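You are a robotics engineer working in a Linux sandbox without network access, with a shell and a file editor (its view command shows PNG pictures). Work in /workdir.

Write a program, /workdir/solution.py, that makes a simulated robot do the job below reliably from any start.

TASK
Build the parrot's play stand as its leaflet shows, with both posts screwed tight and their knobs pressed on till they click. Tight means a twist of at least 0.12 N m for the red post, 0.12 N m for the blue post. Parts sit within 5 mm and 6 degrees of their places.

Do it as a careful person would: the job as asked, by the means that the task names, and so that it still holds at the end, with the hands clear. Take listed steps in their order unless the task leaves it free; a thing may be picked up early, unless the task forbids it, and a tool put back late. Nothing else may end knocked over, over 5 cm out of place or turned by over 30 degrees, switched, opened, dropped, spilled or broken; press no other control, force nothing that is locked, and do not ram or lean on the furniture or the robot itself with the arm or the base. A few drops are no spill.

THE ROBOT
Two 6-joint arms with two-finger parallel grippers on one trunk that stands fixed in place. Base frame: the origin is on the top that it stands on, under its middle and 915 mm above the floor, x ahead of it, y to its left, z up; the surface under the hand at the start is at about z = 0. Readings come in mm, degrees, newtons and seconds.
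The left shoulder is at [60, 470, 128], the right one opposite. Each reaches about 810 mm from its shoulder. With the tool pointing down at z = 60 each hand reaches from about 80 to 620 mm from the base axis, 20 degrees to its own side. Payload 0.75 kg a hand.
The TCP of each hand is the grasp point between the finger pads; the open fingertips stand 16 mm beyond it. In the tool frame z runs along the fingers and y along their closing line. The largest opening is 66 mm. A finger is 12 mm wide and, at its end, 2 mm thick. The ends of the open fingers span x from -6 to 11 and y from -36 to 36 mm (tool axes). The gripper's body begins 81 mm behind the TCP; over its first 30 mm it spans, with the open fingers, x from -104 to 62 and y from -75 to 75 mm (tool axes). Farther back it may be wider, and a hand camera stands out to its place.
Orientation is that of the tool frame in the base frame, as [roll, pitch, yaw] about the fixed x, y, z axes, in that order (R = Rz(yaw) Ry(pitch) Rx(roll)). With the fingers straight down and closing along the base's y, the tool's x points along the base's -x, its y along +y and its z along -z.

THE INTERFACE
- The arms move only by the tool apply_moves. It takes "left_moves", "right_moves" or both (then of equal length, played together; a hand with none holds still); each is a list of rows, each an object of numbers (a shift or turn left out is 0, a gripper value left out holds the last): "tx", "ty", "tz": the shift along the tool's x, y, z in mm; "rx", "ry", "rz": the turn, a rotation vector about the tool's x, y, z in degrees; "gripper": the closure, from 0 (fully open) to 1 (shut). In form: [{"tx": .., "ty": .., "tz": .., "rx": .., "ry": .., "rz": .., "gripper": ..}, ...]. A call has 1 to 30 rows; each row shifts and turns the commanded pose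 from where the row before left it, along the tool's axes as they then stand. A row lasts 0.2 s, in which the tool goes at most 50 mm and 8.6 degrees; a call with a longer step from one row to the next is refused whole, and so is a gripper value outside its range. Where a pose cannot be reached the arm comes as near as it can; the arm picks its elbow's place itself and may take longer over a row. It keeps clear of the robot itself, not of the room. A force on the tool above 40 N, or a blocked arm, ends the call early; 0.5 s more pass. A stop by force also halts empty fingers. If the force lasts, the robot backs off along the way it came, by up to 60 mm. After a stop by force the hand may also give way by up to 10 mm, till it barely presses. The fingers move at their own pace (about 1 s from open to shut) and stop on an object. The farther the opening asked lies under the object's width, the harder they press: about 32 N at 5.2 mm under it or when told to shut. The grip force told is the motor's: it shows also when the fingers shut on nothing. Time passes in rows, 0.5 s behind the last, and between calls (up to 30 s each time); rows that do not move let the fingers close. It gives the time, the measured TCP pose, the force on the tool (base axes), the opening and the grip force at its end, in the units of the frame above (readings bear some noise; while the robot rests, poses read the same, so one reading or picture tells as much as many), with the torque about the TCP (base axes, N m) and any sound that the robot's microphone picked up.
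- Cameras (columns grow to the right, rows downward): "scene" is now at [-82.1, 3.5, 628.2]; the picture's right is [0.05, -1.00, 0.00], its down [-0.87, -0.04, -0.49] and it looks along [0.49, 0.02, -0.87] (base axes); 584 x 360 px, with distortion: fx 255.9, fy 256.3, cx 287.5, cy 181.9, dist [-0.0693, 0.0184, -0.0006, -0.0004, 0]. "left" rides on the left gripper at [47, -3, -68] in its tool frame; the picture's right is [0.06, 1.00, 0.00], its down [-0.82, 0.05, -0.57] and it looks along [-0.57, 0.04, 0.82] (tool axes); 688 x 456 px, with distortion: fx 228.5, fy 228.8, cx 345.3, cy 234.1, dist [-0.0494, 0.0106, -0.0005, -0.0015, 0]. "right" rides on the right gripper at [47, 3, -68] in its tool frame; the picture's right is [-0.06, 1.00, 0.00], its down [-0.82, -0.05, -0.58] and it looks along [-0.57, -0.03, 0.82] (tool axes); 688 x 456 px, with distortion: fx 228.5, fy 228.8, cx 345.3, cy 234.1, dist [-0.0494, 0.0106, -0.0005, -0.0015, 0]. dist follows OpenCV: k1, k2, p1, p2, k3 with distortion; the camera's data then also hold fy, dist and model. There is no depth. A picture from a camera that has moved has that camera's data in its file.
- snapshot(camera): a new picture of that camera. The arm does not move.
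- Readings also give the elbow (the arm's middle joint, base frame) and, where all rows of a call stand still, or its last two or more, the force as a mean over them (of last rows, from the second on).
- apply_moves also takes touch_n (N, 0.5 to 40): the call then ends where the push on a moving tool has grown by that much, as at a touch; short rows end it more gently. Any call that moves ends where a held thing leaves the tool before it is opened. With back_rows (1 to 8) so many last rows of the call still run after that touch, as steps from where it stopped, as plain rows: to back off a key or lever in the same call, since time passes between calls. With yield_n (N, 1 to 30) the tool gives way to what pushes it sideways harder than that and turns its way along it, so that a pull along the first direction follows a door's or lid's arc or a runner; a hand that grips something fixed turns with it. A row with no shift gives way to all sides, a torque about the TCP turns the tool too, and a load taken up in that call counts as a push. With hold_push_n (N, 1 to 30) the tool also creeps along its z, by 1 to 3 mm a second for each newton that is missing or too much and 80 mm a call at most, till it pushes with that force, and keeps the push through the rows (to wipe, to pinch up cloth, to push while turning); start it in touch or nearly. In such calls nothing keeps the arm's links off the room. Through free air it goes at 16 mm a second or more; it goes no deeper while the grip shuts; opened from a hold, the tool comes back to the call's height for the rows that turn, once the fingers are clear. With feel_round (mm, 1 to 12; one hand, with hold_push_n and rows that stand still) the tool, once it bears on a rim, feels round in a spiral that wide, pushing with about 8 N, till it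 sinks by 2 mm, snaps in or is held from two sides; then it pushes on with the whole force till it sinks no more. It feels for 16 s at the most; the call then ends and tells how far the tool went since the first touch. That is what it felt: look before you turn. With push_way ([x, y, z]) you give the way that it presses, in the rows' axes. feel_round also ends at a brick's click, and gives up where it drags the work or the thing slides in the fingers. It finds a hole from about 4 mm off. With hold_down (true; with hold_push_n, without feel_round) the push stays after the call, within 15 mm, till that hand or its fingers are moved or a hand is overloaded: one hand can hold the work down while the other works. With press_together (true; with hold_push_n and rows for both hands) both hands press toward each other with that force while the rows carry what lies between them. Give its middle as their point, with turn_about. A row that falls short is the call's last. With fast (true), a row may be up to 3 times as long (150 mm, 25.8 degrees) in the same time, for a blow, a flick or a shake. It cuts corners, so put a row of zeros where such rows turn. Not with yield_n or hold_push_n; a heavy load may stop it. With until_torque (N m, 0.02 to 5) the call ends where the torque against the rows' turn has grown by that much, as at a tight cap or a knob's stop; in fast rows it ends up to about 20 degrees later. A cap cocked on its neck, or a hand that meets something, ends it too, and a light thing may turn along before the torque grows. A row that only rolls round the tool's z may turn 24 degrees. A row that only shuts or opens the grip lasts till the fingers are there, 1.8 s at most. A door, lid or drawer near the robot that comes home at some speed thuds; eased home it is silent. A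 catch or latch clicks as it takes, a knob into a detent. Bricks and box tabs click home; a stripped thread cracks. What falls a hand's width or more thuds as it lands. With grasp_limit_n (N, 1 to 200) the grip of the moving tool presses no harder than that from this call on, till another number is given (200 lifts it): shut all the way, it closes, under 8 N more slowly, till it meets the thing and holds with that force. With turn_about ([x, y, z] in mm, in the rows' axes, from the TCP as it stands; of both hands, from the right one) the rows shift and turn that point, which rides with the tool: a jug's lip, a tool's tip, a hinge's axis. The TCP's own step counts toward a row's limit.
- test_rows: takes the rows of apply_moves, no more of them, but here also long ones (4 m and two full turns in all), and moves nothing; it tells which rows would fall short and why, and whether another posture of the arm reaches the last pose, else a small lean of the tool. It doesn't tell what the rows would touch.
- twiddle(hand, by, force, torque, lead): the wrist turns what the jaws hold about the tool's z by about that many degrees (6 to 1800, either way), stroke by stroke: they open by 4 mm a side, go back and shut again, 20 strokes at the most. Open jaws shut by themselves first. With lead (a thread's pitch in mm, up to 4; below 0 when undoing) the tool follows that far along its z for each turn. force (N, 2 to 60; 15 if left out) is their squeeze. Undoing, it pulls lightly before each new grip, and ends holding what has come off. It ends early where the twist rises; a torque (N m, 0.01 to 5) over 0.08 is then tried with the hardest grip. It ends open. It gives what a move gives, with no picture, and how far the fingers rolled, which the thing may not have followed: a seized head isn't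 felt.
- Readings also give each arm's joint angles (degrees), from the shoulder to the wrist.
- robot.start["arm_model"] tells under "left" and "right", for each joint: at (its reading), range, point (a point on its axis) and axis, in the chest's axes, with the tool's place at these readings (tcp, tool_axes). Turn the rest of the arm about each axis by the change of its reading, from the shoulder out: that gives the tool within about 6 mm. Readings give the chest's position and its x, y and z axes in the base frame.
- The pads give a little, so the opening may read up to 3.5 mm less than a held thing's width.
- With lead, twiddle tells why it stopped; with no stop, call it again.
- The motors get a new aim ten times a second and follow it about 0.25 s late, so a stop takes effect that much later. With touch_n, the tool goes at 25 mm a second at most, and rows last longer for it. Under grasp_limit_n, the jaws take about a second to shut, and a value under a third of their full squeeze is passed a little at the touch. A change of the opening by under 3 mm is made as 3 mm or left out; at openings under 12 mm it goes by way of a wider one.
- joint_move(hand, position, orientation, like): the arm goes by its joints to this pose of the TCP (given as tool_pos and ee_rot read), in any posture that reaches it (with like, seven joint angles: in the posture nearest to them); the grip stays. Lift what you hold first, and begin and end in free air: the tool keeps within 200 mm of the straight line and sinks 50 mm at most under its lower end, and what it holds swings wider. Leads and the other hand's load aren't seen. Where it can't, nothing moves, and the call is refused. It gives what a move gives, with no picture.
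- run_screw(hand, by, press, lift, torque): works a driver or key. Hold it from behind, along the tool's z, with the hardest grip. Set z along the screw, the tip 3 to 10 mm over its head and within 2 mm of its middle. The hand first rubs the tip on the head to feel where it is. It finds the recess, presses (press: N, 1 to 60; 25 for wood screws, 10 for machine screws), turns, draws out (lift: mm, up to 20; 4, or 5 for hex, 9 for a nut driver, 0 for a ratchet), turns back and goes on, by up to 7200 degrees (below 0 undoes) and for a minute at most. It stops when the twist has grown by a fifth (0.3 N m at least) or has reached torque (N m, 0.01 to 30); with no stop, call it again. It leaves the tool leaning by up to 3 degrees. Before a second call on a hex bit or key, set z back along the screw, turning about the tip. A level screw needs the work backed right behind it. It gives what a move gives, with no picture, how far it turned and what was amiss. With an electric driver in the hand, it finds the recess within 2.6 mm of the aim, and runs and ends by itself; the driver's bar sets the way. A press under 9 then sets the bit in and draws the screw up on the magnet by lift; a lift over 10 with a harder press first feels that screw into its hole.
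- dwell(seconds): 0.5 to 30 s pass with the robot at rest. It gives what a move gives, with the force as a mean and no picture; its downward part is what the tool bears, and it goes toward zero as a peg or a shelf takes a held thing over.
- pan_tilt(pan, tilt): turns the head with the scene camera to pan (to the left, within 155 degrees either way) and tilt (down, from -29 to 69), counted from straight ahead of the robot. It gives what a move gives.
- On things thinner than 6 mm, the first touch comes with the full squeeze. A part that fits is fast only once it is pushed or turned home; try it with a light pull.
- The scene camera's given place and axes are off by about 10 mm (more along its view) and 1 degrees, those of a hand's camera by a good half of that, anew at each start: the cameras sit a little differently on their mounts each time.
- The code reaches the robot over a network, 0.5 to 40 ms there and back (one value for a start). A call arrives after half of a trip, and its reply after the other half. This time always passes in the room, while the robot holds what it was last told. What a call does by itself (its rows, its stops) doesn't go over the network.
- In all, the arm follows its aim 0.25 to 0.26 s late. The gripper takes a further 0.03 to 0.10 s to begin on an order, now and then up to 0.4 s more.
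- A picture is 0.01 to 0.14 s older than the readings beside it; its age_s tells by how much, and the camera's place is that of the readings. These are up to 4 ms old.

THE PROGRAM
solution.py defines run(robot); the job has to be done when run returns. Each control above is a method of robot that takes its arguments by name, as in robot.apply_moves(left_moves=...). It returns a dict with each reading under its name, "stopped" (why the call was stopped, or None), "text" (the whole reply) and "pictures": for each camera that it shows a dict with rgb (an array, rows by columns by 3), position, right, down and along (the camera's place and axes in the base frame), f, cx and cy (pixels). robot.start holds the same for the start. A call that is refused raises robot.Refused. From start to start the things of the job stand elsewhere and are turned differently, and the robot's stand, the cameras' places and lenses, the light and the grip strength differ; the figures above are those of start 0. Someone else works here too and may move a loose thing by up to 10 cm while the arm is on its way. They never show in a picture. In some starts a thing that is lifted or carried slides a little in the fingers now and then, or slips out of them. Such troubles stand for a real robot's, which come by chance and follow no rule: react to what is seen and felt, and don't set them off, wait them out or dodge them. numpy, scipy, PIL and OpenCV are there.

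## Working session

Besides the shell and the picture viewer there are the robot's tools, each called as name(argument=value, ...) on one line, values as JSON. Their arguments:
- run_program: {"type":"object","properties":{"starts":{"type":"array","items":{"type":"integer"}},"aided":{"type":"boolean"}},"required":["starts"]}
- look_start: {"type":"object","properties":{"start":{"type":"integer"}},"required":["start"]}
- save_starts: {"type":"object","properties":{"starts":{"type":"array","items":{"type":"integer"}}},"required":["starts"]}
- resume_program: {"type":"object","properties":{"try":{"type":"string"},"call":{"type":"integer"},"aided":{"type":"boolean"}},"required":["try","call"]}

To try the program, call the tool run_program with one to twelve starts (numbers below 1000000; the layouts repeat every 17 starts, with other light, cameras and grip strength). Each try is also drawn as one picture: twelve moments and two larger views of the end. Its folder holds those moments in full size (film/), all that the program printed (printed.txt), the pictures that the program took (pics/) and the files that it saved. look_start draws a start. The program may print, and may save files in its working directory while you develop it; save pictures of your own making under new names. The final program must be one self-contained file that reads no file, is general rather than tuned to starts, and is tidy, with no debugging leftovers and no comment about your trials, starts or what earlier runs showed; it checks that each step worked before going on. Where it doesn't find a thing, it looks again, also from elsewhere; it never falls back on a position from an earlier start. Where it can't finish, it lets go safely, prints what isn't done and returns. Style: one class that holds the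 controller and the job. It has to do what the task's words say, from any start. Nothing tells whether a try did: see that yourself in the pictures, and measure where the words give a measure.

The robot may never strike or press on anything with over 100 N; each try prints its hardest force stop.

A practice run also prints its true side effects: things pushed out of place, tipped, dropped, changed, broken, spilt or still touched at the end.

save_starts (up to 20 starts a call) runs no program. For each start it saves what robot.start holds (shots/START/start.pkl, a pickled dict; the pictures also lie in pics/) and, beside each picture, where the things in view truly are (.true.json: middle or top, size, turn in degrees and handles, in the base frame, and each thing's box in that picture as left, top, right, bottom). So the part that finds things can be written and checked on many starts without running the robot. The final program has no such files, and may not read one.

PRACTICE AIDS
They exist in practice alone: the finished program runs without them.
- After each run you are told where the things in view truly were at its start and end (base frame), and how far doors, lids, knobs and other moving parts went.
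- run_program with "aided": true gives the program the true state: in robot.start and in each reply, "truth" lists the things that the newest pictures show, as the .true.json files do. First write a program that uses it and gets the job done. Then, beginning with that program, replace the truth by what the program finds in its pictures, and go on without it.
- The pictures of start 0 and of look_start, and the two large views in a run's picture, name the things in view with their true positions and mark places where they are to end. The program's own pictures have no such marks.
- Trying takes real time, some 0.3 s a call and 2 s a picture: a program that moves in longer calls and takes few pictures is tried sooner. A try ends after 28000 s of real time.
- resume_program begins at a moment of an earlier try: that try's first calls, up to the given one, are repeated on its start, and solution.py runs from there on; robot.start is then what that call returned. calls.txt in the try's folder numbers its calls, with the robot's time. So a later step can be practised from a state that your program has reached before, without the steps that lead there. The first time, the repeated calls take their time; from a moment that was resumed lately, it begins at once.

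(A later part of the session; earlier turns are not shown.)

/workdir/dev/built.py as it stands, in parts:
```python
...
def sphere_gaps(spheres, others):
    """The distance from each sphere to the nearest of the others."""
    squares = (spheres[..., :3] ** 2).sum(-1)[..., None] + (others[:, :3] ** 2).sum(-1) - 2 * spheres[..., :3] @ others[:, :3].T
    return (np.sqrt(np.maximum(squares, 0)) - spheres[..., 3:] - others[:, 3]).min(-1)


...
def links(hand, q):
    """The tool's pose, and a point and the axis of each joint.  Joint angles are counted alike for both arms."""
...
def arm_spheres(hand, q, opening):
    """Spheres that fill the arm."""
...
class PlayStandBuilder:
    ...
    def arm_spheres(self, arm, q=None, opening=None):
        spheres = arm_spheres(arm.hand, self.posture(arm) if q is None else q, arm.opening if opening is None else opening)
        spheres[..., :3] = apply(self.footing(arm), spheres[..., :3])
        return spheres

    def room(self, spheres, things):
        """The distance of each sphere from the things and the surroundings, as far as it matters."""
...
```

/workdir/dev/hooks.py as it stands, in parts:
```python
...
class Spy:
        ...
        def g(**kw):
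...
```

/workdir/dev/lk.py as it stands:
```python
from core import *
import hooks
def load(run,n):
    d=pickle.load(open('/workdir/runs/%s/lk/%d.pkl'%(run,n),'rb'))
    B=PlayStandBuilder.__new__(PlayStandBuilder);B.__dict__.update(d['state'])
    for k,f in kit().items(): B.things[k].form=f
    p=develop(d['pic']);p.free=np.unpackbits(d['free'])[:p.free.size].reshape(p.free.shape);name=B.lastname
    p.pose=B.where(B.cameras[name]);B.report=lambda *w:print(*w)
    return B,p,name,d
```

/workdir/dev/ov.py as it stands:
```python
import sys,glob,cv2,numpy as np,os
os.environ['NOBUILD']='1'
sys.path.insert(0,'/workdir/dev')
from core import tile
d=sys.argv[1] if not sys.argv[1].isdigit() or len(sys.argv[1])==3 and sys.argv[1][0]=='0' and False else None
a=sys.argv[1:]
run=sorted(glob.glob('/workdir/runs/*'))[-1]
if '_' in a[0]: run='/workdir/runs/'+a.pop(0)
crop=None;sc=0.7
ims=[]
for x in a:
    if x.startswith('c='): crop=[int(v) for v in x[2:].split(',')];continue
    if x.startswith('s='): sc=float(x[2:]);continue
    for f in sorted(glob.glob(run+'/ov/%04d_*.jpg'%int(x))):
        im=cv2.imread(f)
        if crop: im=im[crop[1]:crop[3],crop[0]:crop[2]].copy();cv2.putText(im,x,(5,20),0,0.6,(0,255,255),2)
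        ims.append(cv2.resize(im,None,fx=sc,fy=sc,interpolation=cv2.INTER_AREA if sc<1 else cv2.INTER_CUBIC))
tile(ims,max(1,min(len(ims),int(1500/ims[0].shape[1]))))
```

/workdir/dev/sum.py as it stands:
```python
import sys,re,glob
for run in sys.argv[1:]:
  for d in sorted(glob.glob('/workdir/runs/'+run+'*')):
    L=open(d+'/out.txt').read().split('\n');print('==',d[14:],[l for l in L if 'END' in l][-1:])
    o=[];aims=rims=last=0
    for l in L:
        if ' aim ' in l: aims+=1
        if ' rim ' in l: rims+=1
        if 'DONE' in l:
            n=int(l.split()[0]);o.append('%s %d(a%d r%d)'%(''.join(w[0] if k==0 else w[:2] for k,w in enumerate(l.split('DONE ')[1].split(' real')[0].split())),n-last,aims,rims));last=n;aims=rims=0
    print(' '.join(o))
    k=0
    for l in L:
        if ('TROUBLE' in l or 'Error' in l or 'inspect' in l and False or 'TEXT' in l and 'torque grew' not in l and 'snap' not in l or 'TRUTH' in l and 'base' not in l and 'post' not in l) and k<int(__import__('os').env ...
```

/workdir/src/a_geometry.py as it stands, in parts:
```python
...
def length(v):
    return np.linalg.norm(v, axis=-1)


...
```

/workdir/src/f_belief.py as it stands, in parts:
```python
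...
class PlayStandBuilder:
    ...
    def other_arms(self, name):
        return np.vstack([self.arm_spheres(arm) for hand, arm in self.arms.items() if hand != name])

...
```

run_program(starts=[17,29,3,5,6,7], aided=true)

```text
start 17: the program ran to its end; ended at 927 s after 730 calls; force stops 0; side effects: none; picture: runs/042_start17/film.png
truly, at the start (base frame, mm): play stand base middle [263.0, -74.0, 18.0], turned -173.0 degrees; ladder side middle [358.0, -336.0, 72.0], turned 15.0 degrees; ladder side middle [416.0, -321.0, 72.0], turned 15.0 degrees; ladder rung middle [247.0, -310.0, 12.0], turned -75.0 degrees; ladder rung middle [263.0, -368.0, 12.0], turned -75.0 degrees; ladder rung middle [278.0, -426.0, 12.0], turned -75.0 degrees; ladder rung middle [294.0, -484.0, 12.0], turned -75.0 degrees; treat cup middle [191.0, 311.0, 22.0], turned -91.0 degrees; treat cup middle [190.0, 221.0, 22.0], turned -91.0 degrees; yellow chew ring middle [427.0, -442.0, 13.0], turned -75.0 degrees; green chew ring middle [273.0, 185.0, 13.0], turned -91.0 degrees; perch middle [277.0, 123.0, 14.0], turned -1.0 degrees; red post middle [364.0, 309.0, 111.0], turned -91.0 degrees; red knob middle [276.0, 320.0, 18.0], turned -91.0 degrees; blue post middle [363.0, 234.0, 111.0], turned -91.0 degrees; blue knob middle [276.0, 258.0, 18.0], turned -91.0 degrees
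truly, at the end (base frame, mm): play stand base middle [259.0, -90.0, 18.0], turned -178.0 degrees; ladder side middle [304.0, -59.0, 77.0], turned -178.0 degrees; ladder side middle [212.0, -62.0, 77.0], turned -178.0 degrees; ladder rung middle [256.0, -8.0, 53.0], turned -88.0 degrees; ladder rung middle [256.0, -44.0, 81.0], turned -89.0 degrees; ladder rung middle [257.0, -79.0, 109.0], turned -88.0 degrees; ladder rung middle [259.0, -113.0, 137.0], turned -88.0 degrees; treat cup middle [156.0, -40.0, 43.0], turned -60.0 degrees; treat cup middle [360.0, -34.0, 43.0], turned -164.0 degrees; yellow chew ring middle [368.0, -159.0, 34.0], turned -178.0 degrees; green chew ring middle [153.0, -165.0, 34.0], turned 105.0 degrees; perch middle [261.0, -162.0, 195.0], turned 2.0 degrees; red post middle [369.0, -159.0, 115.0], turned -16.0 degrees; red knob middle [369.0, -159.0, 218.0], turned -89.0 degrees; blue post middle [153.0, -165.0, 115.0], turned 68.0 degrees; blue knob middle [153.0, -165.0, 218.0], turned -14.0 degrees
The play stand is built.

start 29: the program ran to its end; ended at 1345 s after 883 calls; force stops 0; side effects: gym cup0 is still touched; picture: runs/042_start29/film.png
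truly, at the start (base frame, mm): play stand base middle [225.0, -79.0, 18.0], turned 7.0 degrees; ladder side middle [334.0, -352.0, 72.0], turned 9.0 degrees; ladder side middle [393.0, -343.0, 72.0], turned 9.0 degrees; ladder rung middle [227.0, -315.0, 12.0], turned -81.0 degrees; ladder rung middle [236.0, -374.0, 12.0], turned -81.0 degrees; ladder rung middle [246.0, -434.0, 12.0], turned -81.0 degrees; ladder rung middle [256.0, -493.0, 12.0], turned -81.0 degrees; treat cup middle [151.0, 290.0, 22.0], turned -91.0 degrees; treat cup middle [149.0, 200.0, 22.0], turned -91.0 degrees; yellow chew ring middle [393.0, -464.0, 13.0], turned -81.0 degrees; green chew ring middle [232.0, 164.0, 13.0], turned -91.0 degrees; perch middle [236.0, 102.0, 14.0], turned -1.0 degrees; red post middle [324.0, 287.0, 111.0], turned -91.0 degrees; red knob middle [236.0, 299.0, 18.0], turned -91.0 degrees; blue post middle [323.0, 212.0, 111.0], turned -91.0 degrees; blue knob middle [235.0, 237.0, 18.0], turned -91.0 degrees
truly, at the end (base frame, mm): play stand base middle [220.0, -73.0, 18.0], turned 9.0 degrees; ladder side middle [269.0, -96.0, 77.0], turned 9.0 degrees; ladder side middle [180.0, -110.0, 77.0], turned 9.0 degrees; ladder rung middle [232.0, -154.0, 52.0], turned -81.0 degrees; ladder rung middle [216.0, -51.0, 136.0], turned -81.0 degrees; ladder rung middle [227.0, -120.0, 80.0], turned -81.0 degrees; ladder rung middle [221.0, -86.0, 108.0], turned -81.0 degrees; treat cup middle [174.0, -24.0, 449.0], turned -141.0 degrees; treat cup middle [149.0, 200.0, 22.0], turned -91.0 degrees; yellow chew ring middle [103.0, -20.0, 34.0], turned -29.0 degrees; green chew ring middle [316.0, 13.0, 34.0], turned -62.0 degrees; perch middle [210.0, -3.0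, 195.0], turned -171.0 degrees; red post middle [102.0, -19.0, 115.0], turned -142.0 degrees; red knob middle [102.0, -19.0, 218.0], turned -127.0 degrees; blue post middle [316.0, 14.0, 115.0], turned -83.0 degrees; blue knob middle [316.0, 14.0, 218.0], turned -112.0 degrees
untimeError('trouble limit')
                           ^^^^^^^^^^^^^^^^^^^^^^^^^^^^^^^^^^^
RuntimeError: trouble limit

start 3: the program ran to its end; ended at 393 s after 298 calls; force stops 0; side effects: gym green ring is still touched; picture: runs/042_start3/film.png
truly, at the start (base frame, mm): play stand base middle [268.0, -88.0, 18.0], turned -90.0 degrees; ladder side middle [348.0, -375.0, 72.0], turned 2.0 degrees; ladder side middle [408.0, -373.0, 72.0], turned 2.0 degrees; ladder rung middle [246.0, -324.0, 12.0], turned -88.0 degrees; ladder rung middle [248.0, -384.0, 12.0], turned -88.0 degrees; ladder rung middle [250.0, -444.0, 12.0], turned -88.0 degrees; ladder rung middle [252.0, -504.0, 12.0], turned -88.0 degrees; treat cup middle [178.0, 322.0, 22.0], turned -97.0 degrees; treat cup middle [166.0, 233.0, 22.0], turned -97.0 degrees; yellow chew ring middle [392.0, -493.0, 13.0], turned -88.0 degrees; green chew ring middle [244.0, 188.0, 13.0], turned -97.0 degrees; perch middle [241.0, 126.0, 14.0], turned -7.0 degrees; red post middle [349.0, 300.0, 111.0], turned -97.0 degrees; red knob middle [263.0, 321.0, 18.0], turned -97.0 degrees; blue post middle [340.0, 226.0, 111.0], turned -97.0 degrees; blue knob middle [255.0, 260.0, 18.0], turned -97.0 degrees
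truly, at the end (base frame, mm): play stand base middle [274.0, -77.0, 18.0], turned -90.0 degrees; ladder side middle [348.0, -375.0, 72.0], turned 2.0 degrees; ladder side middle [408.0, -373.0, 72.0], turned 2.0 degrees; ladder rung middle [246.0, -324.0, 12.0], turned -88.0 degrees; ladder rung middle [248.0, -384.0, 12.0], turned -88.0 degrees; ladder rung middle [250.0, -444.0, 12.0], turned -88.0 degrees; ladder rung middle [252.0, -504.0, 12.0], turned -88.0 degrees; treat cup middle [177.0, 322.0, 22.0], turned -97.0 degrees; treat cup middle [166.0, 233.0, 22.0], turned -97.0 degrees; yellow chew ring middle [347.0, 31.0, 34.0], turned -129.0 degrees; green chew ring middle [365.0, -167.0, 356.0], turned 126.0 degrees; perch middle [241.0, 126.0, 14.0], turned -7.0 degrees; red post middle [347.0, 30.0, 115.0], turned -38.0 degrees; red knob middle [263.0, 321.0, 18.0], turned -97.0 degrees; blue post middle [346.0, -186.0, 115.0], turned -114.0 degrees; blue knob middle [255.0, 260.0, 18.0], turned -97.0 degrees
untimeError('trouble limit')
                           ^^^^^^^^^^^^^^^^^^^^^^^^^^^^^^^^^^^
RuntimeError: trouble limit

start 5: the program ran to its end; ended at 940 s after 707 calls; force stops 0; side effects: none; picture: runs/042_start5/film.png
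truly, at the start (base frame, mm): play stand base middle [267.0, -90.0, 18.0], turned -90.0 degrees; ladder side middle [340.0, -383.0, 72.0], turned 0.0 degrees; ladder side middle [400.0, -383.0, 72.0], turned 0.0 degrees; ladder rung middle [240.0, -329.0, 12.0], turned -90.0 degrees; ladder rung middle [240.0, -389.0, 12.0], turned -90.0 degrees; ladder rung middle [240.0, -449.0, 12.0], turned -90.0 degrees; ladder rung middle [240.0, -509.0, 12.0], turned -90.0 degrees; treat cup middle [155.0, 323.0, 22.0], turned -88.0 degrees; treat cup middle [159.0, 233.0, 22.0], turned -88.0 degrees; yellow chew ring middle [380.0, -503.0, 13.0], turned -90.0 degrees; green chew ring middle [243.0, 202.0, 13.0], turned -88.0 degrees; perch middle [251.0, 140.0, 14.0], turned 2.0 degrees; red post middle [328.0, 331.0, 111.0], turned -88.0 degrees; red knob middle [239.0, 337.0, 18.0], turned -88.0 degrees; blue post middle [331.0, 256.0, 111.0], turned -88.0 degrees; blue knob middle [242.0, 275.0, 18.0], turned -88.0 degrees
truly, at the end (base frame, mm): play stand base middle [266.0, -90.0, 18.0], turned -90.0 degrees; ladder side middle [236.0, -135.0, 77.0], turned -90.0 degrees; ladder side middle [236.0, -44.0, 77.0], turned -90.0 degrees; ladder rung middle [183.0, -89.0, 52.0], turned 0.0 degrees; ladder rung middle [254.0, -91.0, 108.0], turned 0.0 degrees; ladder rung middle [218.0, -91.0, 80.0], turned 0.0 degrees; ladder rung middle [289.0, -88.0, 136.0], turned 0.0 degrees; treat cup middle [211.0, 11.0, 43.0], turned -103.0 degrees; treat cup middle [212.0, -191.0, 43.0], turned -70.0 degrees; yellow chew ring middle [339.0, 17.0, 34.0], turned -129.0 degrees; green chew ring middle [338.0, -197.0, 34.0], turned 157.0 degrees; perch middle [339.0, -89.0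, 195.0], turned 90.0 degrees; red post middle [338.0, 18.0, 115.0], turned -55.0 degrees; red knob middle [338.0, 18.0, 218.0], turned -147.0 degrees; blue post middle [338.0, -198.0, 115.0], turned 154.0 degrees; blue knob middle [338.0, -198.0, 218.0], turned -150.0 degrees
The play stand is built.

start 6: the program ran to its end; ended at 180 s after 108 calls; force stops 0; side effects: none; picture: runs/042_start6/film.png
truly, at the start (base frame, mm): play stand base middle [267.0, -90.0, 18.0], turned -90.0 degrees; ladder side middle [354.0, -366.0, 72.0], turned 17.0 degrees; ladder side middle [411.0, -349.0, 72.0], turned 17.0 degrees; ladder rung middle [243.0, -344.0, 12.0], turned -73.0 degrees; ladder rung middle [260.0, -401.0, 12.0], turned -73.0 degrees; ladder rung middle [278.0, -459.0, 12.0], turned -73.0 degrees; ladder rung middle [295.0, -516.0, 12.0], turned -73.0 degrees; treat cup middle [159.0, 308.0, 22.0], turned -91.0 degrees; treat cup middle [158.0, 218.0, 22.0], turned -91.0 degrees; yellow chew ring middle [427.0, -469.0, 13.0], turned -73.0 degrees; green chew ring middle [241.0, 182.0, 13.0], turned -91.0 degrees; perch middle [245.0, 120.0, 14.0], turned -1.0 degrees; red post middle [332.0, 306.0, 111.0], turned -91.0 degrees; red knob middle [244.0, 317.0, 18.0], turned -91.0 degrees; blue post middle [331.0, 231.0, 111.0], turned -91.0 degrees; blue knob middle [244.0, 255.0, 18.0], turned -91.0 degrees
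truly, at the end (base frame, mm): play stand base middle [267.0, -90.0, 18.0], turned -90.0 degrees; ladder side middle [354.0, -366.0, 72.0], turned 17.0 degrees; ladder side middle [411.0, -349.0, 72.0], turned 17.0 degrees; ladder rung middle [243.0, -344.0, 12.0], turned -73.0 degrees; ladder rung middle [260.0, -401.0, 12.0], turned -73.0 degrees; ladder rung middle [278.0, -459.0, 12.0], turned -73.0 degrees; ladder rung middle [295.0, -516.0, 12.0], turned -73.0 degrees; treat cup middle [159.0, 308.0, 22.0], turned -91.0 degrees; treat cup middle [158.0, 218.0, 22.0], turned -91.0 degrees; yellow chew ring middle [427.0, -469.0, 13.0], turned -73.0 degrees; green chew ring middle [241.0, 182.0, 13.0], turned -91.0 degrees; perch middle [245.0, 120.0, 14.0], turned -1.0 degrees; red post middle [368.0, 530.0, 11.0], turned -78.0 degrees; red knob middle [244.0, 317.0, 18.0], turned -91.0 degrees; blue post middle [331.0, 231.0, 111.0], turned -91.0 degrees; blue knob middle [244.0, 255.0, 18.0], turned -91.0 degrees
untimeError('trouble limit')
                           ^^^^^^^^^^^^^^^^^^^^^^^^^^^^^^^^^^^
RuntimeError: trouble limit

start 7: the program ran to its end; ended at 938 s after 752 calls; force stops 0; side effects: none; picture: runs/042_start7/film.png
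truly, at the start (base frame, mm): play stand base middle [285.0, -91.0, 18.0], turned -91.0 degrees; ladder side middle [358.0, -364.0, 72.0], turned 0.0 degrees; ladder side middle [418.0, -363.0, 72.0], turned 0.0 degrees; ladder rung middle [258.0, -310.0, 12.0], turned -90.0 degrees; ladder rung middle [258.0, -370.0, 12.0], turned -90.0 degrees; ladder rung middle [258.0, -430.0, 12.0], turned -90.0 degrees; ladder rung middle [258.0, -490.0, 12.0], turned -90.0 degrees; treat cup middle [171.0, 336.0, 22.0], turned -100.0 degrees; treat cup middle [155.0, 247.0, 22.0], turned -100.0 degrees; yellow chew ring middle [398.0, -483.0, 13.0], turned -90.0 degrees; green chew ring middle [231.0, 198.0, 13.0], turned -100.0 degrees; perch middle [225.0, 136.0, 14.0], turned -10.0 degrees; red post middle [341.0, 306.0, 111.0], turned -100.0 degrees; red knob middle [256.0, 331.0, 18.0], turned -100.0 degrees; blue post middle [328.0, 232.0, 111.0], turned -100.0 degrees; blue knob middle [245.0, 270.0, 18.0], turned -100.0 degrees
truly, at the end (base frame, mm): play stand base middle [289.0, -77.0, 18.0], turned -92.0 degrees; ladder side middle [260.0, -31.0, 77.0], turned -92.0 degrees; ladder side middle [258.0, -121.0, 77.0], turned -92.0 degrees; ladder rung middle [207.0, -75.0, 52.0], turned -2.0 degrees; ladder rung middle [242.0, -76.0, 80.0], turned -2.0 degrees; ladder rung middle [312.0, -77.0, 136.0], turned -2.0 degrees; ladder rung middle [277.0, -77.0, 108.0], turned -2.0 degrees; treat cup middle [230.0, -177.0, 43.0], turned -157.0 degrees; treat cup middle [237.0, 25.0, 43.0], turned -98.0 degrees; yellow chew ring middle [365.0, 29.0, 34.0], turned -117.0 degrees; green chew ring middle [357.0, -188.0, 34.0], turned 110.0 degrees; perch middle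 [361.0, -80.0, 195.0], turned -92.0 degrees; red post middle [364.0, 29.0, 115.0], turned -41.0 degrees; red knob middle [364.0, 29.0, 218.0], turned -131.0 degrees; blue post middle [358.0, -187.0, 115.0], turned 123.0 degrees; blue knob middle [358.0, -187.0, 218.0], turned -163.0 degrees
truly, parts that move: second island drawer slides from 0 (shut) to 400 (open) mm: 0 at the start, 0 to 0 on the way, 0 at the end
The play stand is built.
```

```bash
cd /workdir; K=10 python3 dev/sum.py 042 | cut -c1-330
```

```text
== 042_start17 [' 730   927 END real 1278']
rpo 99(a2 r2) bpo 81(a5 r2) yri 46(a4 r3) gri 44(a3 r3) p 41(a4 r2) rkn 78(a3 r2) bkn 45(a2 r2) s1 52(a3 r9) s2 75(a6 r13) r1 25(a2 r2) r2 24(a2 r3) r3 28(a3 r2) r4 26(a3 r2) c1 31(a2 r3) c2 28(a2 r2)
  73   112    TEXT apply_moves stopped in row 30 (right hand): the held thing left the tool; the commanded pose is now the measured one
  74   122 TROUBLE stopped in row 30 (right hand): the held thing left the tool; the commanded pose is now the measured one
 324   425 TROUBLE the red knob cannot be put there as it is held
 330   438 TROUBLE the left arm cannot reach
== 042_start29 [' 883  1345 END real 1935']
rpo 95(a3 r2) bpo 78(a2 r2) yri 67(a8 r4) gri 55(a6 r4) p 29(a2 r2) rkn 43(a2 r2) bkn 50(a4 r2) s1 101(a14 r13) s2 41(a2 r5) r1 25(a3 r2) r2 24(a3 r2) r3 26(a2 r3) r4 28(a4 r2)
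 696   809 TROUBLE the right hand does not get where it should
 724   853    TEXT apply_moves right hand out of reach, approached as far as the arm can: row 4 (row 4: the arm can't take that pose from this posture
 727   854    TEXT apply_moves right hand out of reach, approached as far as the arm can: row 1 (row 1: the arm can't take that pose from this posture
 728   856    TEXT apply_moves right hand out of reach, approached as far as the arm can: row 2 (row 2: the arm can't take that pose from this posture
 883  1345 TROUBLE the right arm cannot reach
 883  1345 TROUBLE the right arm cannot reach
 883  1345 TROUBLE the right arm cannot reach
    if s.most_troubles<=0: raise RuntimeError('trouble limit')
RuntimeError: trouble limit
== 042_start3 [' 298   393 END real 591']
rpo 102(a3 r2) bpo 86(a5 r2) yri 53(a4 r5)
 273   364    TEXT apply_moves right hand out of reach, approached as far as the arm can: row 2 (row 2: the arm would meet the other arm; short by 5.0
 276   366    TEXT apply_moves right hand out of reach, approached as far as the arm can: row 4 (row 4: the arm would meet the other arm; short by 4.0
 279   367    TEXT apply_moves right hand out of reach, approached as far as the arm can: row 19 (row 19: the arm would meet the other arm; short by 5
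 280   372    TEXT apply_moves right hand out of reach, approached as far as the arm can: row 1 (row 1: the arm would meet the other arm; short by 5.0
 284   379    TEXT apply_moves right hand out of reach, approached as far as the arm can: row 2 (row 2: the arm would meet the other arm; short by 5.0
 286   380 TROUBLE the green ring does not go all the way down
 289   383    TEXT apply_moves right hand out of reach, approached as far as the arm can: row 3 (row 3: joint 5 at its end (1 is at the shoulder); sho
 290   384    TEXT apply_moves right hand out of reach, approached as far as the arm can: row 1 (row 1: joint 5 at its end (1 is at the shoulder); sho
 294   389    TEXT apply_moves right hand out of reach, approached as far as the arm can: row 1 (row 1: joint 5 at its end (1 is at the shoulder); sho
 298   393 TROUBLE the right arm cannot reach
== 042_start5 [' 707   940 END real 1277']
rpo 98(a2 r2) bpo 79(a2 r2) yri 54(a5 r5) gri 77(a5 r3) p 36(a3 r2) rkn 55(a3 r5) bkn 69(a2 r3) s1 34(a2 r4) s2 44(a4 r5) r1 24(a2 r2) r2 24(a2 r3) r3 26(a2 r2) r4 25(a3 r3) c1 25(a2 r2) c2 30(a2 r2)
 235   333    TRUTH green chew ring [256. 206.  13.] -88.0 0
 237   335    TRUTH green chew ring [307. 225.  13.] -93.0 0
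 241   340 TROUBLE the fingers have missed the green ring
 397   525    TRUTH red knob [338.  18. 218.] -147.0 0
== 042_start6 [' 108   180 END real 229']

  24    42 TROUBLE the red post has slipped out of the fingers
  30    54    TEXT apply_moves heard: thud
  58   110 TROUBLE the red post is nowhere to be seen
  67   130    TEXT apply_moves right hand out of reach, approached as far as the arm can: row 1 (row 1: the arm is stretched; short by 11.0 mm and 1.0
  69   131    TEXT apply_moves right hand out of reach, approached as far as the arm can: row 3 (row 3: the arm is stretched; short by 12.0 mm and 1.0
  73   137    TEXT apply_moves right hand out of reach, approached as far as the arm can: row 5 (row 5: the arm would meet the robot's body; short by 
  74   139    TEXT apply_moves right hand out of reach, approached as far as the arm can: row 3 (row 3: the arm would meet the robot's body; short by 
  77   143    TEXT apply_moves right hand out of reach, approached as far as the arm can: row 1 (row 1: the arm would meet the robot's body; short by 
  81   149    TEXT apply_moves right hand out of reach, approached as far as the arm can: row 2 (row 2: the arm would meet the robot's body; short by 
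  85   157    TEXT apply_moves right hand out of reach, approached as far as the arm can: row 1 (row 1: the arm would meet the robot's body; short by 
== 042_start7 [' 752   938 END real 1319']
rpo 101(a2 r2) bpo 72(a3 r2) yri 48(a5 r3) gri 57(a4 r6) p 36(a3 r3) rkn 48(a2 r3) bkn 69(a3 r3) s1 41(a3 r4) s2 54(a6 r5) r1 30(a3 r2) r2 32(a3 r3) r3 33(a5 r2) r4 49(a7 r5) c1 23(a2 r2) c2 52(a2 r3)
 233   317    TRUTH green chew ring [232. 204.  13.] -114.0 0
 654   806 TROUBLE the rung 4 does not go all the way down
```

```bash
cd /workdir; grep -vE ' look | cand ' runs/042_start6/out.txt | cut -c1-210 | sed -n 1,22p; echo; grep -vE ' look | cand | miss ' runs/042_start3/out.txt | awk '$1>=255' | cut -c1-260 | head -24
```

```text
  15    29 CHECKPOINT survey real 38
  16    29 scene bb:93/319 rp:94/61 bp:96/57 rk:100/17 bk:100/17 yr:95/23 gr:100/33 pp:85/108 s1:92/71 s2:89/65 r1:94/45 r2:98/44 r3:94/44 r4:73/43 c1:73/33 c2:71/32
  16    29 way red post 2.36 left [-0.92  0.   55.07]
  18    34 at hand 0.96 147.84
  18    34   miss [-1.37  0.56 -1.42  0.38  0.02  0.73 -2.95] 1.48
  20    36   miss [-0.28 -0.27 -0.28 -0.26 -0.36  0.57 -0.9 ] 0.39
  22    39   miss [ 0.69  0.71  0.69  0.71  0.28  0.26 -0.29] 0.99
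  23    41 gripped red post 19.8 26.8
  24    42 TROUBLE the red post has slipped out of the fingers
  24    42 CHECKPOINT trouble real 58
  26    43    TRUTH red post [284. 511. 371.] 22.0 32
  30    54    TRUTH red post [368. 530.  11.] -78.0 90
  30    54    TEXT apply_moves heard: thud
  58   110 TROUBLE the red post is nowhere to be seen
  58   110 CHECKPOINT trouble real 144
  67   130    TEXT apply_moves right hand out of reach, approached as far as the arm can: row 1 (row 1: the arm is stretched; short by 11.0 mm and 1.0 degrees)
  69   131    TEXT apply_moves right hand out of reach, approached as far as the arm can: row 3 (row 3: the arm is stretched; short by 12.0 mm and 1.0 degrees)
  73   137    TEXT apply_moves right hand out of reach, approached as far as the arm can: row 5 (row 5: the arm would meet the robot's body; short by 47.0 mm and 5.0 degrees)
  74   139    TEXT apply_moves right hand out of reach, approached as far as the arm can: row 3 (row 3: the arm would meet the robot's body; short by 8.0 mm and 1.0 degrees)
  77   143    TEXT apply_moves right hand out of reach, approached as far as the arm can: row 1 (row 1: the arm would meet the robot's body; short by 48.0 mm and 6.0 degrees)
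  81   149    TEXT apply_moves right hand out of reach, approached as far as the arm can: row 2 (row 2: the arm would meet the robot's body; short by 24.0 mm and 3.0 degrees)
  85   157    TEXT apply_moves right hand out of reach, approached as far as the arm can: row 1 (row 1: the arm would meet the robot's body; short by 48.0 mm and 6.0 degrees)

 257   356   aim [-0.34  2.74 -0.34  2.74 -0.11  0.48 15.86] 2.76
 260   358   aim [-0.37 -0.12 -0.37 -0.12 -3.05  0.7   4.7 ] 0.39
 263   360   aim [ 0.4   2.13  0.4   2.13 -0.28  0.09  4.3 ] 2.17
 266   361 rim [ 0.16  1.33  0.16  1.33 -1.8   0.32 -3.16] -3.16
 266   361   aim [ 2.69  7.07  2.69  7.07 -1.87  0.35 27.84] 7.57
 269   363   aim [ 0.63  0.64  0.63  0.64  0.46 -0.01  5.63] 0.9
 272   364 rim [ 0.59  0.76  0.59  0.76 -1.2   0.62 -5.47] -5.47
 273   364    TEXT apply_moves right hand out of reach, approached as far as the arm can: row 2 (row 2: the arm would meet the other arm; short by 5.0 mm and 0.0 degrees)
 276   366    TEXT apply_moves right hand out of reach, approached as far as the arm can: row 4 (row 4: the arm would meet the other arm; short by 4.0 mm and 0.0 degrees)
 279   367    TEXT apply_moves right hand out of reach, approached as far as the arm can: row 19 (row 19: the arm would meet the other arm; short by 5.0 mm and 0.0 degrees)
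 280   372    TEXT apply_moves right hand out of reach, approached as far as the arm can: row 1 (row 1: the arm would meet the other arm; short by 5.0 mm and 0.0 degrees)
 284   379    TEXT apply_moves right hand out of reach, approached as far as the arm can: row 2 (row 2: the arm would meet the other arm; short by 5.0 mm and 0.0 degrees)
 286   380 rim [  4.9    4.39   4.9    4.39  -5.52   2.86 187.09] 187.09
 286   380 TROUBLE the green ring does not go all the way down
 286   380 CHECKPOINT trouble real 573
 289   383    TEXT apply_moves right hand out of reach, approached as far as the arm can: row 3 (row 3: joint 5 at its end (1 is at the shoulder); short by 5.0 mm and 0.0 degrees)
 290   384    TEXT apply_moves right hand out of reach, approached as far as the arm can: row 1 (row 1: joint 5 at its end (1 is at the shoulder); short by 34.0 mm and 1.0 degrees)
 294   389    TEXT apply_moves right hand out of reach, approached as far as the arm can: row 1 (row 1: joint 5 at its end (1 is at the shoulder); short by 40.0 mm and 6.0 degrees)
 295   390 CHECKPOINT hover real 585
 298   393   aim [ 49.03  82.47  49.03  82.47  -7.37   2.58 131.51] 95.95
 298   393 TROUBLE the right arm cannot reach
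 298   393 CHECKPOINT trouble real 591
 298   393 TROUBLE the right arm cannot reach
 298   393 CHECKPOINT trouble real 591
```

View /workdir/runs/042_start6/film.png

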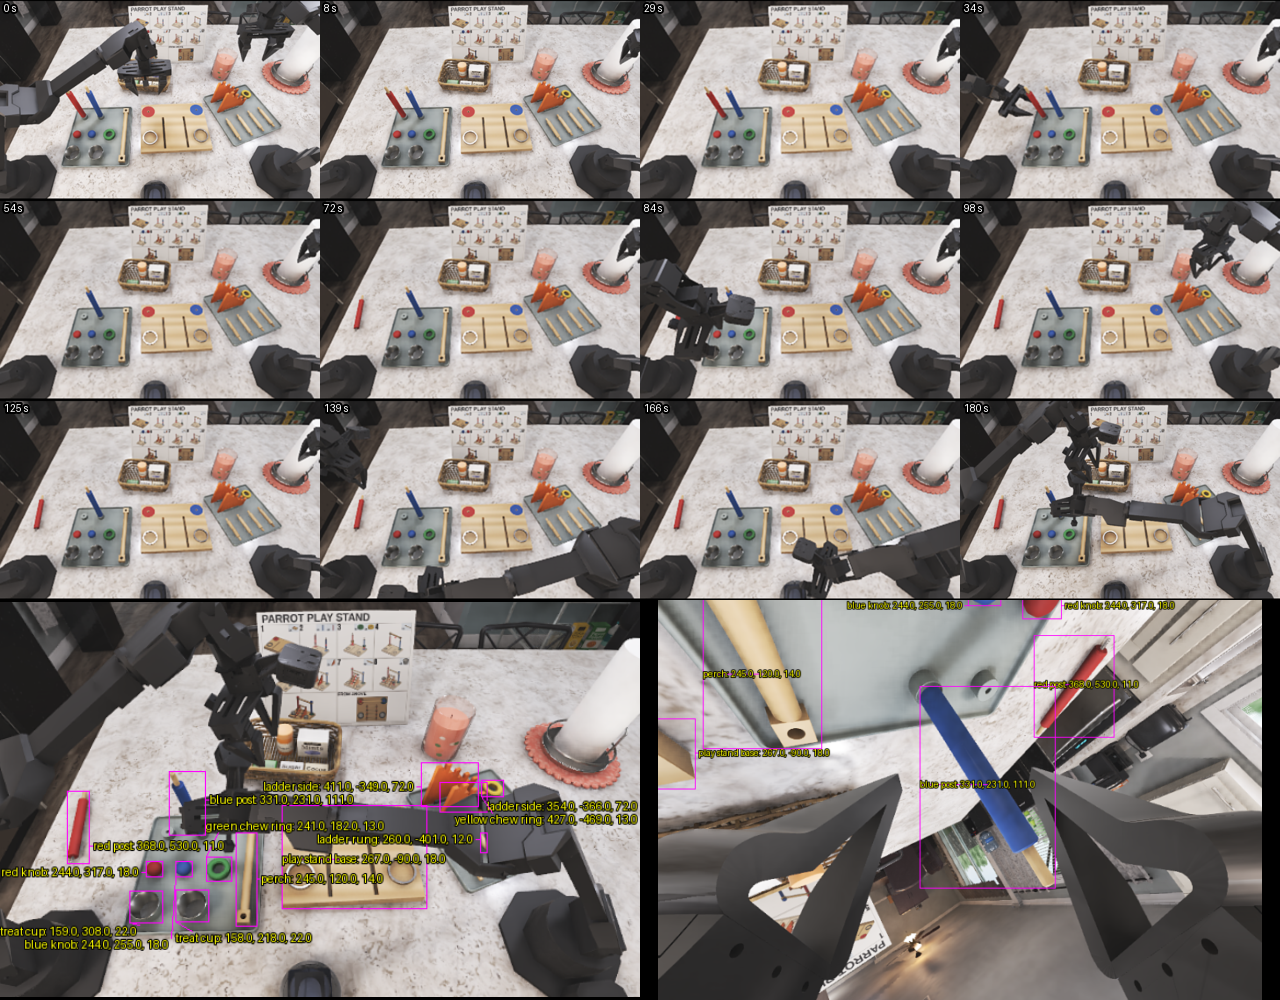

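```bash
cd /workdir && ls runs/042_start6/lk | sort -n | head -14 | tr '\n' ' '; ls runs/042_start6/pics | grep png | sed -n 10,18p | tr '\n' ' '; sed -n 22,32p runs/042_start6/calls.txt | tr '\n' ';'; python3 - <<'E'
import sys;sys.path.insert(0,'/workdir/dev')
from lk import *
for n in sorted(int(f[:-4]) for f in os.listdir('/workdir/runs/042_start6/lk'))[7:13]:
    B,p,name,d=load('042_start6',n);print(n,name,[(a.opening,a.closure) for a in B.arms.values()],[(t['centre'],t['tilt']) for t in d['truth'] if t['name']=='red post'])
d=pickle.load(open('/workdir/runs/042_start6/cp/24.pkl','rb'));a=d['state']['arms']['left'];print(a.opening,a.grasped)
E
grep -h gripped runs/042_start*/out.txt | awk '{print $4,$5,$(NF-1),$NF}' | sort | awk '{k=$1" "($2~/^[a-z]/?$2:""); a[k]=a[k]" "$(NF-1)"/"int($NF)} END{for(k in a)print k,a[k]}' | cut -c1-220; python3 dev/ov.py 042_start6 s=0.7 22 26
```

```text
7.pkl 9.pkl 12.pkl 14.pkl 16.pkl 18.pkl 20.pkl 22.pkl 28.pkl 32.pkl 35.pkl 37.pkl 39.pkl 41.pkl 023_left.png 025_left.png 027_left.png 035_right.png 040_left.png 044_right.png 047_scene.png 049_left.png 052_left.png 22 38.8 s snapshot;23 40.6 s apply_moves;24 41.9 s apply_moves;25 42.7 s joint_move;26 47.8 s apply_moves;27 51.0 s apply_moves;28 51.0 s snapshot;29 54.4 s apply_moves;30 55.9 s apply_moves;31 58.3 s apply_moves;32 58.3 s snapshot;22 left [(49.9, 0.24242424242424243), (65.9, 0.0)] [([332.0, 306.0, 111.0], 0)]
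28 right [(15.0, 1.0), (65.9, 0.0)] [([284.0, 511.0, 372.0], 32)]
32 left [(65.9, 0.0), (65.9, 0.0)] [([368.0, 530.0, 11.0], 90)]
35 right [(65.9, 0.0), (65.9, 0.0)] [([368.0, 530.0, 11.0], 90)]
37 scene [(65.9, 0.0), (65.9, 0.0)] [([368.0, 530.0, 11.0], 90)]
39 left [(65.9, 0.0), (65.9, 0.0)] [([368.0, 530.0, 11.0], 90)]
15.0 19.8
side   7.0/29 7.0/33 7.2/28 7.4/33 7.0/28 7.0/32 7.0/33 7.2/28
rung   13.3/32 13.5/28 13.5/33 13.7/28 13.3/33 13.5/28 13.5/32 13.7/29 13.3/33 13.5/27 13.5/33 13.7/28 13.3/32 13.5/28 13.5/33 13.7/28
red knob  27.9/28 28.9/33 29.2/28 29.2/32 29.5/28
perch   16.0/33 16.2/28 16.2/29 16.3/33
red post  17.0/32 17.4/27 19.6/28 19.8/26 20.4/33 20.5/33
blue knob  28.5/28 28.9/29 28.9/33 29.2/32 29.2/33 29.4/27
yellow ring  43.3/32 43.4/33 43.5/33 43.8/27 46.8/28
green ring  0.0/23 43.3/32 43.5/27 46.4/33 46.8/33 46.9/28
blue post  17.4/28 17.6/33 18.1/33 19.5/28 20.3/33
cup   51.5/33 51.6/27 52.2/32 52.6/28 53.6/32 50.2/28 51.0/27 51.8/33 52.8/27
```

View /workdir/dev/c.png

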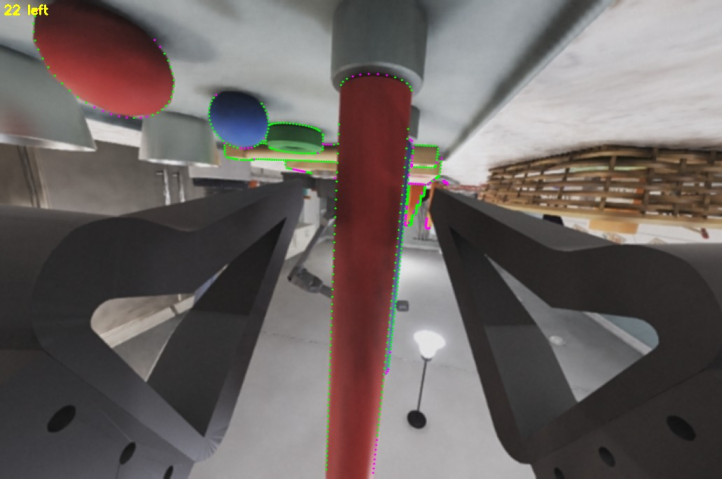

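```bash
cd /workdir && grep -vE ' look | cand | scene ' runs/042_start29/out.txt | awk '$1>=680' | cut -c1-200 | head -32; grep -c cand runs/042_start29/out.txt; cat > /tmp/t.py <<'E'
import sys;sys.path.insert(0,'/workdir/dev')
from lk import *
for run,ns in(('042_start3',(275,278,283)),('042_start6',range(66,100))):
  for n in ns:
    if not os.path.exists('/workdir/runs/%s/lk/%d.pkl'%(run,n)): continue
    B,p,name,d=load(run,n);a=B.arms['right'];s=B.arm_spheres(a);g=sphere_gaps(s,B.other_arms('right'));r=B.room(s,[])
    print(run,n,name,'other %.0f (%d of %d)'%(g.min(),g.argmin(),len(g)),'room %.0f (%d)'%(r.min(),r.argmin()),s[r.argmin()].round(),'short',length(gap(a.aim,links('right',a.q)[0])[:3]).round(),a.q.round())
E
python3 /tmp/t.py
```

```text
 682   789 way cup 1 2.69 right [ 2.5  0.  35. ]
 686   802 at hand 0.88 65.0
 686   802   miss [-12.81   3.12 -12.81   2.94   0.54   0.3    1.96] 13.19
 688   803   miss [-1.13  3.83 -1.13  3.79  0.97  0.08  3.05] 3.99
 690   804   miss [-1.58  0.25 -1.58  0.24 -0.22 -0.01  0.62] 1.6
 692   806   miss [-1.48  2.74 -1.48  2.72  0.64  0.06  2.45] 3.11
 694   808   miss [-2.13  1.48 -2.13  1.46 -0.25 -0.2  -0.38] 2.59
 696   809   miss [-3.08  2.2  -3.08  2.18 -0.24 -0.53  5.18] 3.79
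 696   809 TROUBLE the right hand does not get where it should
 696   809 CHECKPOINT trouble real 1181
 705   823 way cup 1 3.77 right [ 2.5  0.  35. ]
 709   836 at hand 0.84 69.0
 709   836   miss [-7.91  4.02 -7.4   4.16  0.79  0.3   2.3 ] 8.88
 711   837   miss [ 0.41  0.6   0.26  0.56 -0.13  0.3   3.69] 0.73
 713   839   miss [-2.47  1.4  -2.49  1.4  -0.32  0.38  0.8 ] 2.85
 715   840   miss [-1.76  1.3  -1.72  1.31  0.41  0.14  2.63] 2.19
 717   842   miss [-2.15 -0.25 -2.1  -0.23 -0.55 -0.45 -0.28] 2.16
 719   843   miss [-1.02  1.02 -1.05  1.01 -0.35 -0.94  2.26] 1.46
 720   845 gripped cup 1 51.5 33.4
 722   846 in hand [-0.12  0.4   2.72 -0.74 -0.73 -0.05]
 724   853    TEXT apply_moves right hand out of reach, approached as far as the arm can: row 4 (row 4: the arm can't take that pose from this posture; short by 4.0 mm and 1.0 degrees)
 725   854 CHECKPOINT hover real 1226
 726   854   aim [ 79.3  410.55  79.3  410.55  79.2  -49.12 401.29] 418.14
 727   854    TEXT apply_moves right hand out of reach, approached as far as the arm can: row 1 (row 1: the arm can't take that pose from this posture; short by 28.0 mm and 7.0 degrees)
 728   856    TEXT apply_moves right hand out of reach, approached as far as the arm can: row 2 (row 2: the arm can't take that pose from this posture; short by 5.0 mm and 1.0 degrees)
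 730   862    TRUTH blue post [316.  15. 115.] -83.0 0
 731   866   aim [ 92.88 206.46  92.88 206.46  30.91 -16.23 158.31] 226.39
 734   877   aim [ 85.88 211.08  85.88 211.08  31.21 -17.93 154.98] 227.89
 737   887   aim [ 82.09 210.16  82.09 210.16  31.54 -17.42 155.86] 225.62
 740   898   aim [ 82.49 210.53  82.49 210.53  31.88 -17.36 156.03] 226.12
 743   908   aim [ 79.48 210.13  79.48 210.13  31.73 -17.44 155.84] 224.65
 746   918   aim [ 79.82 210.58  79.82 210.58  31.79 -17.26 155.71] 225.2
30
042_start3 275 left other 10 (64 of 100) room 35 (0) [ 369. -172.  186.    2.] short 32.0 [ 67.  19.  86. -50.  99. 116.]
042_start3 278 left other 8 (70 of 100) room 35 (0) [ 369. -170.  205.    2.] short 91.0 [ 67.  19.  82. -50. 102. 112.]
042_start6 66 right other 242 (77 of 100) room 35 (0) [224. 165. 216.   2.] short 9.0 [76. 50. 14. -6. 83. 12.]
042_start6 68 scene other 248 (77 of 100) room 35 (0) [240. 157. 223.   2.] short 651.0 [74. 50. 14. -6. 84. 12.]
042_start6 72 left other 158 (75 of 100) room 35 (0) [136. 141. 175.   2.] short 660.0 [84. 29. 61. -8. 57. 18.]
042_start6 76 left other 213 (75 of 100) room -28 (99) [ -5.  -3. 302.  48.] short 706.0 [ 99.  25.  79. -12.  43.  23.]
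042_start6 80 left other 292 (77 of 100) room 34 (41) [ 41. -55. 219.  16.] short 535.0 [ 89.  -1. 113. -16.  39.  41.]
042_start6 83 left other 133 (77 of 100) room -4 (20) [  7. -28. 173.  12.] short 576.0 [ 97.   1. 115. -20.  34.  45.]
042_start6 86 right other 418 (77 of 100) room -4 (20) [  7. -28. 172.  12.] short 343.0 [ 97.   1. 115. -20.  34.  45.]
042_start6 88 right other 419 (77 of 100) room -4 (20) [  7. -29. 172.  12.] short 205.0 [ 97.   1. 115. -20.  34.  45.]
042_start6 90 right other 419 (77 of 100) room -4 (20) [  7. -29. 172.  12.] short 417.0 [ 97.   1. 115. -20.  34.  45.]
042_start6 92 right other 419 (77 of 100) room -4 (20) [  7. -29. 172.  12.] short 336.0 [ 97.   1. 115. -20.  34.  45.]
042_start6 94 right other 419 (77 of 100) room -4 (20) [  7. -29. 172.  12.] short 546.0 [ 97.   1. 115. -20.  34.  45.]
042_start6 98 right other 419 (77 of 100) room -4 (10) [ 17. -29. 120.   4.] short 515.0 [ 97.   1. 115. -20.  34.  45.]
```

```bash
cd /workdir && cat > dev/mv.py <<'E'
import pickle,sys,numpy as np
np.set_printoptions(precision=0,suppress=True,linewidth=170)
M=pickle.load(open('/workdir/runs/%s/moves.pkl'%sys.argv[1],'rb'))
for m in M:
    if int(sys.argv[2])<=m[7]<=int(sys.argv[3]): print(m[7],m[0],m[6],'from',m[1],'to',m[2][-1],'got',m[3],m[5] or '')
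E
python3 dev/mv.py 042_start6 56 67; python3 dev/mv.py 042_start29 683 686;  python3 dev/mv.py 042_start29 706 725; python3 - <<'E'
import pickle,glob,numpy as np
np.set_printoptions(precision=0,suppress=True,linewidth=170)
n=c=0
for f in glob.glob('/workdir/runs/04[2]*/moves.pkl')+glob.glob('/workdir/runs/039*/moves.pkl'):
    for m in pickle.load(open(f,'rb')):
        if m[6]>6:
            n+=1
            if m[1][4]*m[2][-1][4]<0: c+=1;print(f[14:25],m[7],m[1],m[2][-1],(m[3]-m[2][-1]))
print(n,c)
st=pickle.load(open('/workdir/shots/1/start.pkl','rb'));print([(j.get('name'),j['range']) for j in st['arm_model']['right']['joints']] if 'joints' in st['arm_model']['right'] else st['arm_model']['right'].keys())
E
```

```text
57 right 22 from [ -2. -21. 101.   1.  98.  -5.] to [ -43.  -51.  117.    1.  112. -151.] got [ -43.  -51.  117.    1.  112. -150.] 
59 right 22 from [ -43.  -51.  117.    1.  112. -150.] to [ 61.   6.  64.   1. 108.  -1.] got [ 62.   5.  65.   2. 108.  -1.] 
61 right 13 from [ 62.   5.  65.   2. 108.  -1.] to [ -7. -32. 100.   1.  90.  -1.] got [ -8. -32. 100.   1.  90.  -2.] 
62 left 9 from [  8. -32. 100.   4.  95.  -0.] to [-31. -15.  95.   4. 103.  -1.] got [-32. -16.  96.   4. 103.  -1.] 
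64 left 9 from [-32. -16.  96.   4. 103.  -1.] to [  8. -32. 100.   4.  95.   0.] got [  8. -32. 100.   4.  95.   0.] 
65 right 22 from [ -8. -32. 100.   1.  90.  -2.] to [76. 48. 20. -6. 80. 13.] got [76. 50. 14. -6. 83. 12.] 
67 right 22 from [76. 50. 14. -6. 83. 12.] to [ -7. -32. 100.   1.  89.  -1.] got [74. 50. 14. -6. 84. 12.] 
683 left 19 from [ -90.    9.  110.   -2.   60. -122.] to [  9. -32. 100.  -1.  93.  -2.] got [  9. -32. 101.  -1.  93.  -2.] 
685 right 30 from [ -8. -33. 100.  -1.  93.   2.] to [92. 49. 43. -1. 88.  3.] got [93. 49. 42. -1. 88.  4.] 
706 left 17 from [-89.  -0.  97.  -1.  84.  -2.] to [  9. -32. 100.  -1.  93.  -2.] got [  9. -32. 101.  -1.  93.  -1.] 
708 right 33 from [ -7. -33. 100.  -2.  93.   3.] to [  92.   48.   45.   -1.   88. -101.] got [  93.   48.   44.   -1.   88. -102.] 
710 right 3 from [  93.   48.   44.   -1.   88. -102.] to [  92.   48.   45.   -1.   87. -101.] got [  92.   48.   44.   -1.   88. -101.] 
712 right 3 from [  92.   48.   44.   -1.   88. -101.] to [  92.   48.   44.   -1.   88. -101.] got [  92.   48.   44.   -1.   88. -101.] 
714 right 6 from [  92.   48.   44.   -1.   88. -101.] to [  92.   49.   50.   -1.   82. -101.] got [  92.   48.   50.   -1.   81. -101.] 
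716 right 3 from [  92.   48.   50.   -1.   81. -101.] to [  92.   49.   50.   -1.   82. -101.] got [  93.   49.   49.   -2.   82. -101.] 
718 right 3 from [  93.   49.   49.   -2.   82. -101.] to [  93.   49.   49.   -2.   82. -101.] got [  93.   49.   49.   -2.   83. -101.] 
721 right 5 from [  93.   49.   49.   -2.   82. -100.] to [  93.   48.   45.   -2.   87. -101.] got [  93.   48.   44.   -2.   88. -101.] 
724 right 44 from [  93.   48.   44.   -2.   88. -101.] to [ 78.   3. 114.  -1.  64.  56.] got [ 80. -16. 106.  16.  -2.   2.] 
042_start7/ 27 [  1.  14. 127. -62.  80. 147.] [-63.  19. 118. -34. -31.  28.] [-0.  0. -0.  0.  0. -0.]
042_start7/ 47 [-65.  18. 123. -32. -34.  23.] [ -55.   32.   48.    1.   97. -141.] [ 0. -0.  1. -0. -0.  0.]
042_start5/ 29 [  6.  18. 120. -56.  91. 143.] [-56.  16. 123.  -2. -28.  -5.] [-0.  0. -0. -0.  0.  0.]
042_start5/ 48 [-56.  14. 130.  -2. -33.  -5.] [-57.  27.  56.  -5.  95.  -1.] [-0. -0.  1. -0. -0.  0.]
042_start29 99 [-83.  18.  70.  -1.  93.  -2.] [-23.  -1. 158.  44. -49. -19.] [ 0.  0. -0.  0. -0.  0.]
042_start29 127 [-63.  16. 127. -19. -30.  11.] [-60.  29.  52.  -2. 100.  -8.] [-0. -0. -0. -0.  0.  0.]
042_start29 730 [ 80. -16. 106.  16.  -2.   2.] [ 78.   4. 115.   0.  61.  55.] [ -2.   7. -31.  -7. -11. -11.]
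042_start3/ 27 [  0.  16. 125. -64.  81. 140.] [-65.  18. 120. -41. -30.  27.] [ 0.  0. -0.  0.  0.  0.]
042_start3/ 50 [-66.  16. 125. -38. -33.  22.] [ -56.   29.   54.    1.   97. -148.] [-0.  1. -1. -0.  1.  1.]
042_start3/ 106 [ -54.   28.   58.    1.   94. -146.] [-38. -11. 155.  18. -21. -13.] [ 0.  0.  0. -0.  0.  0.]
042_start3/ 117 [-39.  -8. 148.  19. -16. -15.] [-68.  48.  57.  20.  20. -25.] [ 0. -1.  1.  0. -0.  0.]
039_start2/ 94 [-59.  27.  56.   3.  96.   0.] [-37. -12. 153.  25. -18. -16.] [ 0. -0. -0. -1.  0.  1.]
039_start2/ 103 [-38.  -9. 148.  26. -16. -18.] [-71.  48.  57.  29.  21. -30.] [ 0.  0. -0. -0.  0.  1.]
039_start4/ 17 [  9. -31. 102.  -2.  92.  -0.] [  4.   3. 155.  72. -59. -25.] [-0.  0. -0.  0.  0. -0.]
039_start4/ 49 [-81.  13. 132.  -8. -30.   3.] [-81.  25.  60.  -2.  97.  -3.] [ 0.  0. -0.  0.  1.  0.]
039_start4/ 93 [-80.  20.  69.  -2.  92.  -0.] [-18.   4. 152.  48. -50. -19.] [-0. -0.  0.  0.  0. -0.]
039_start4/ 122 [-63.  24. 112. -30. -23.  20.] [  9. -32. 101.  -2.  93.   0.] [ 0. -0.  0. -0. -0.  0.]
730 17
dict_keys(['at', 'range', 'point', 'axis', 'slides', 'tcp', 'tool_axes'])
```

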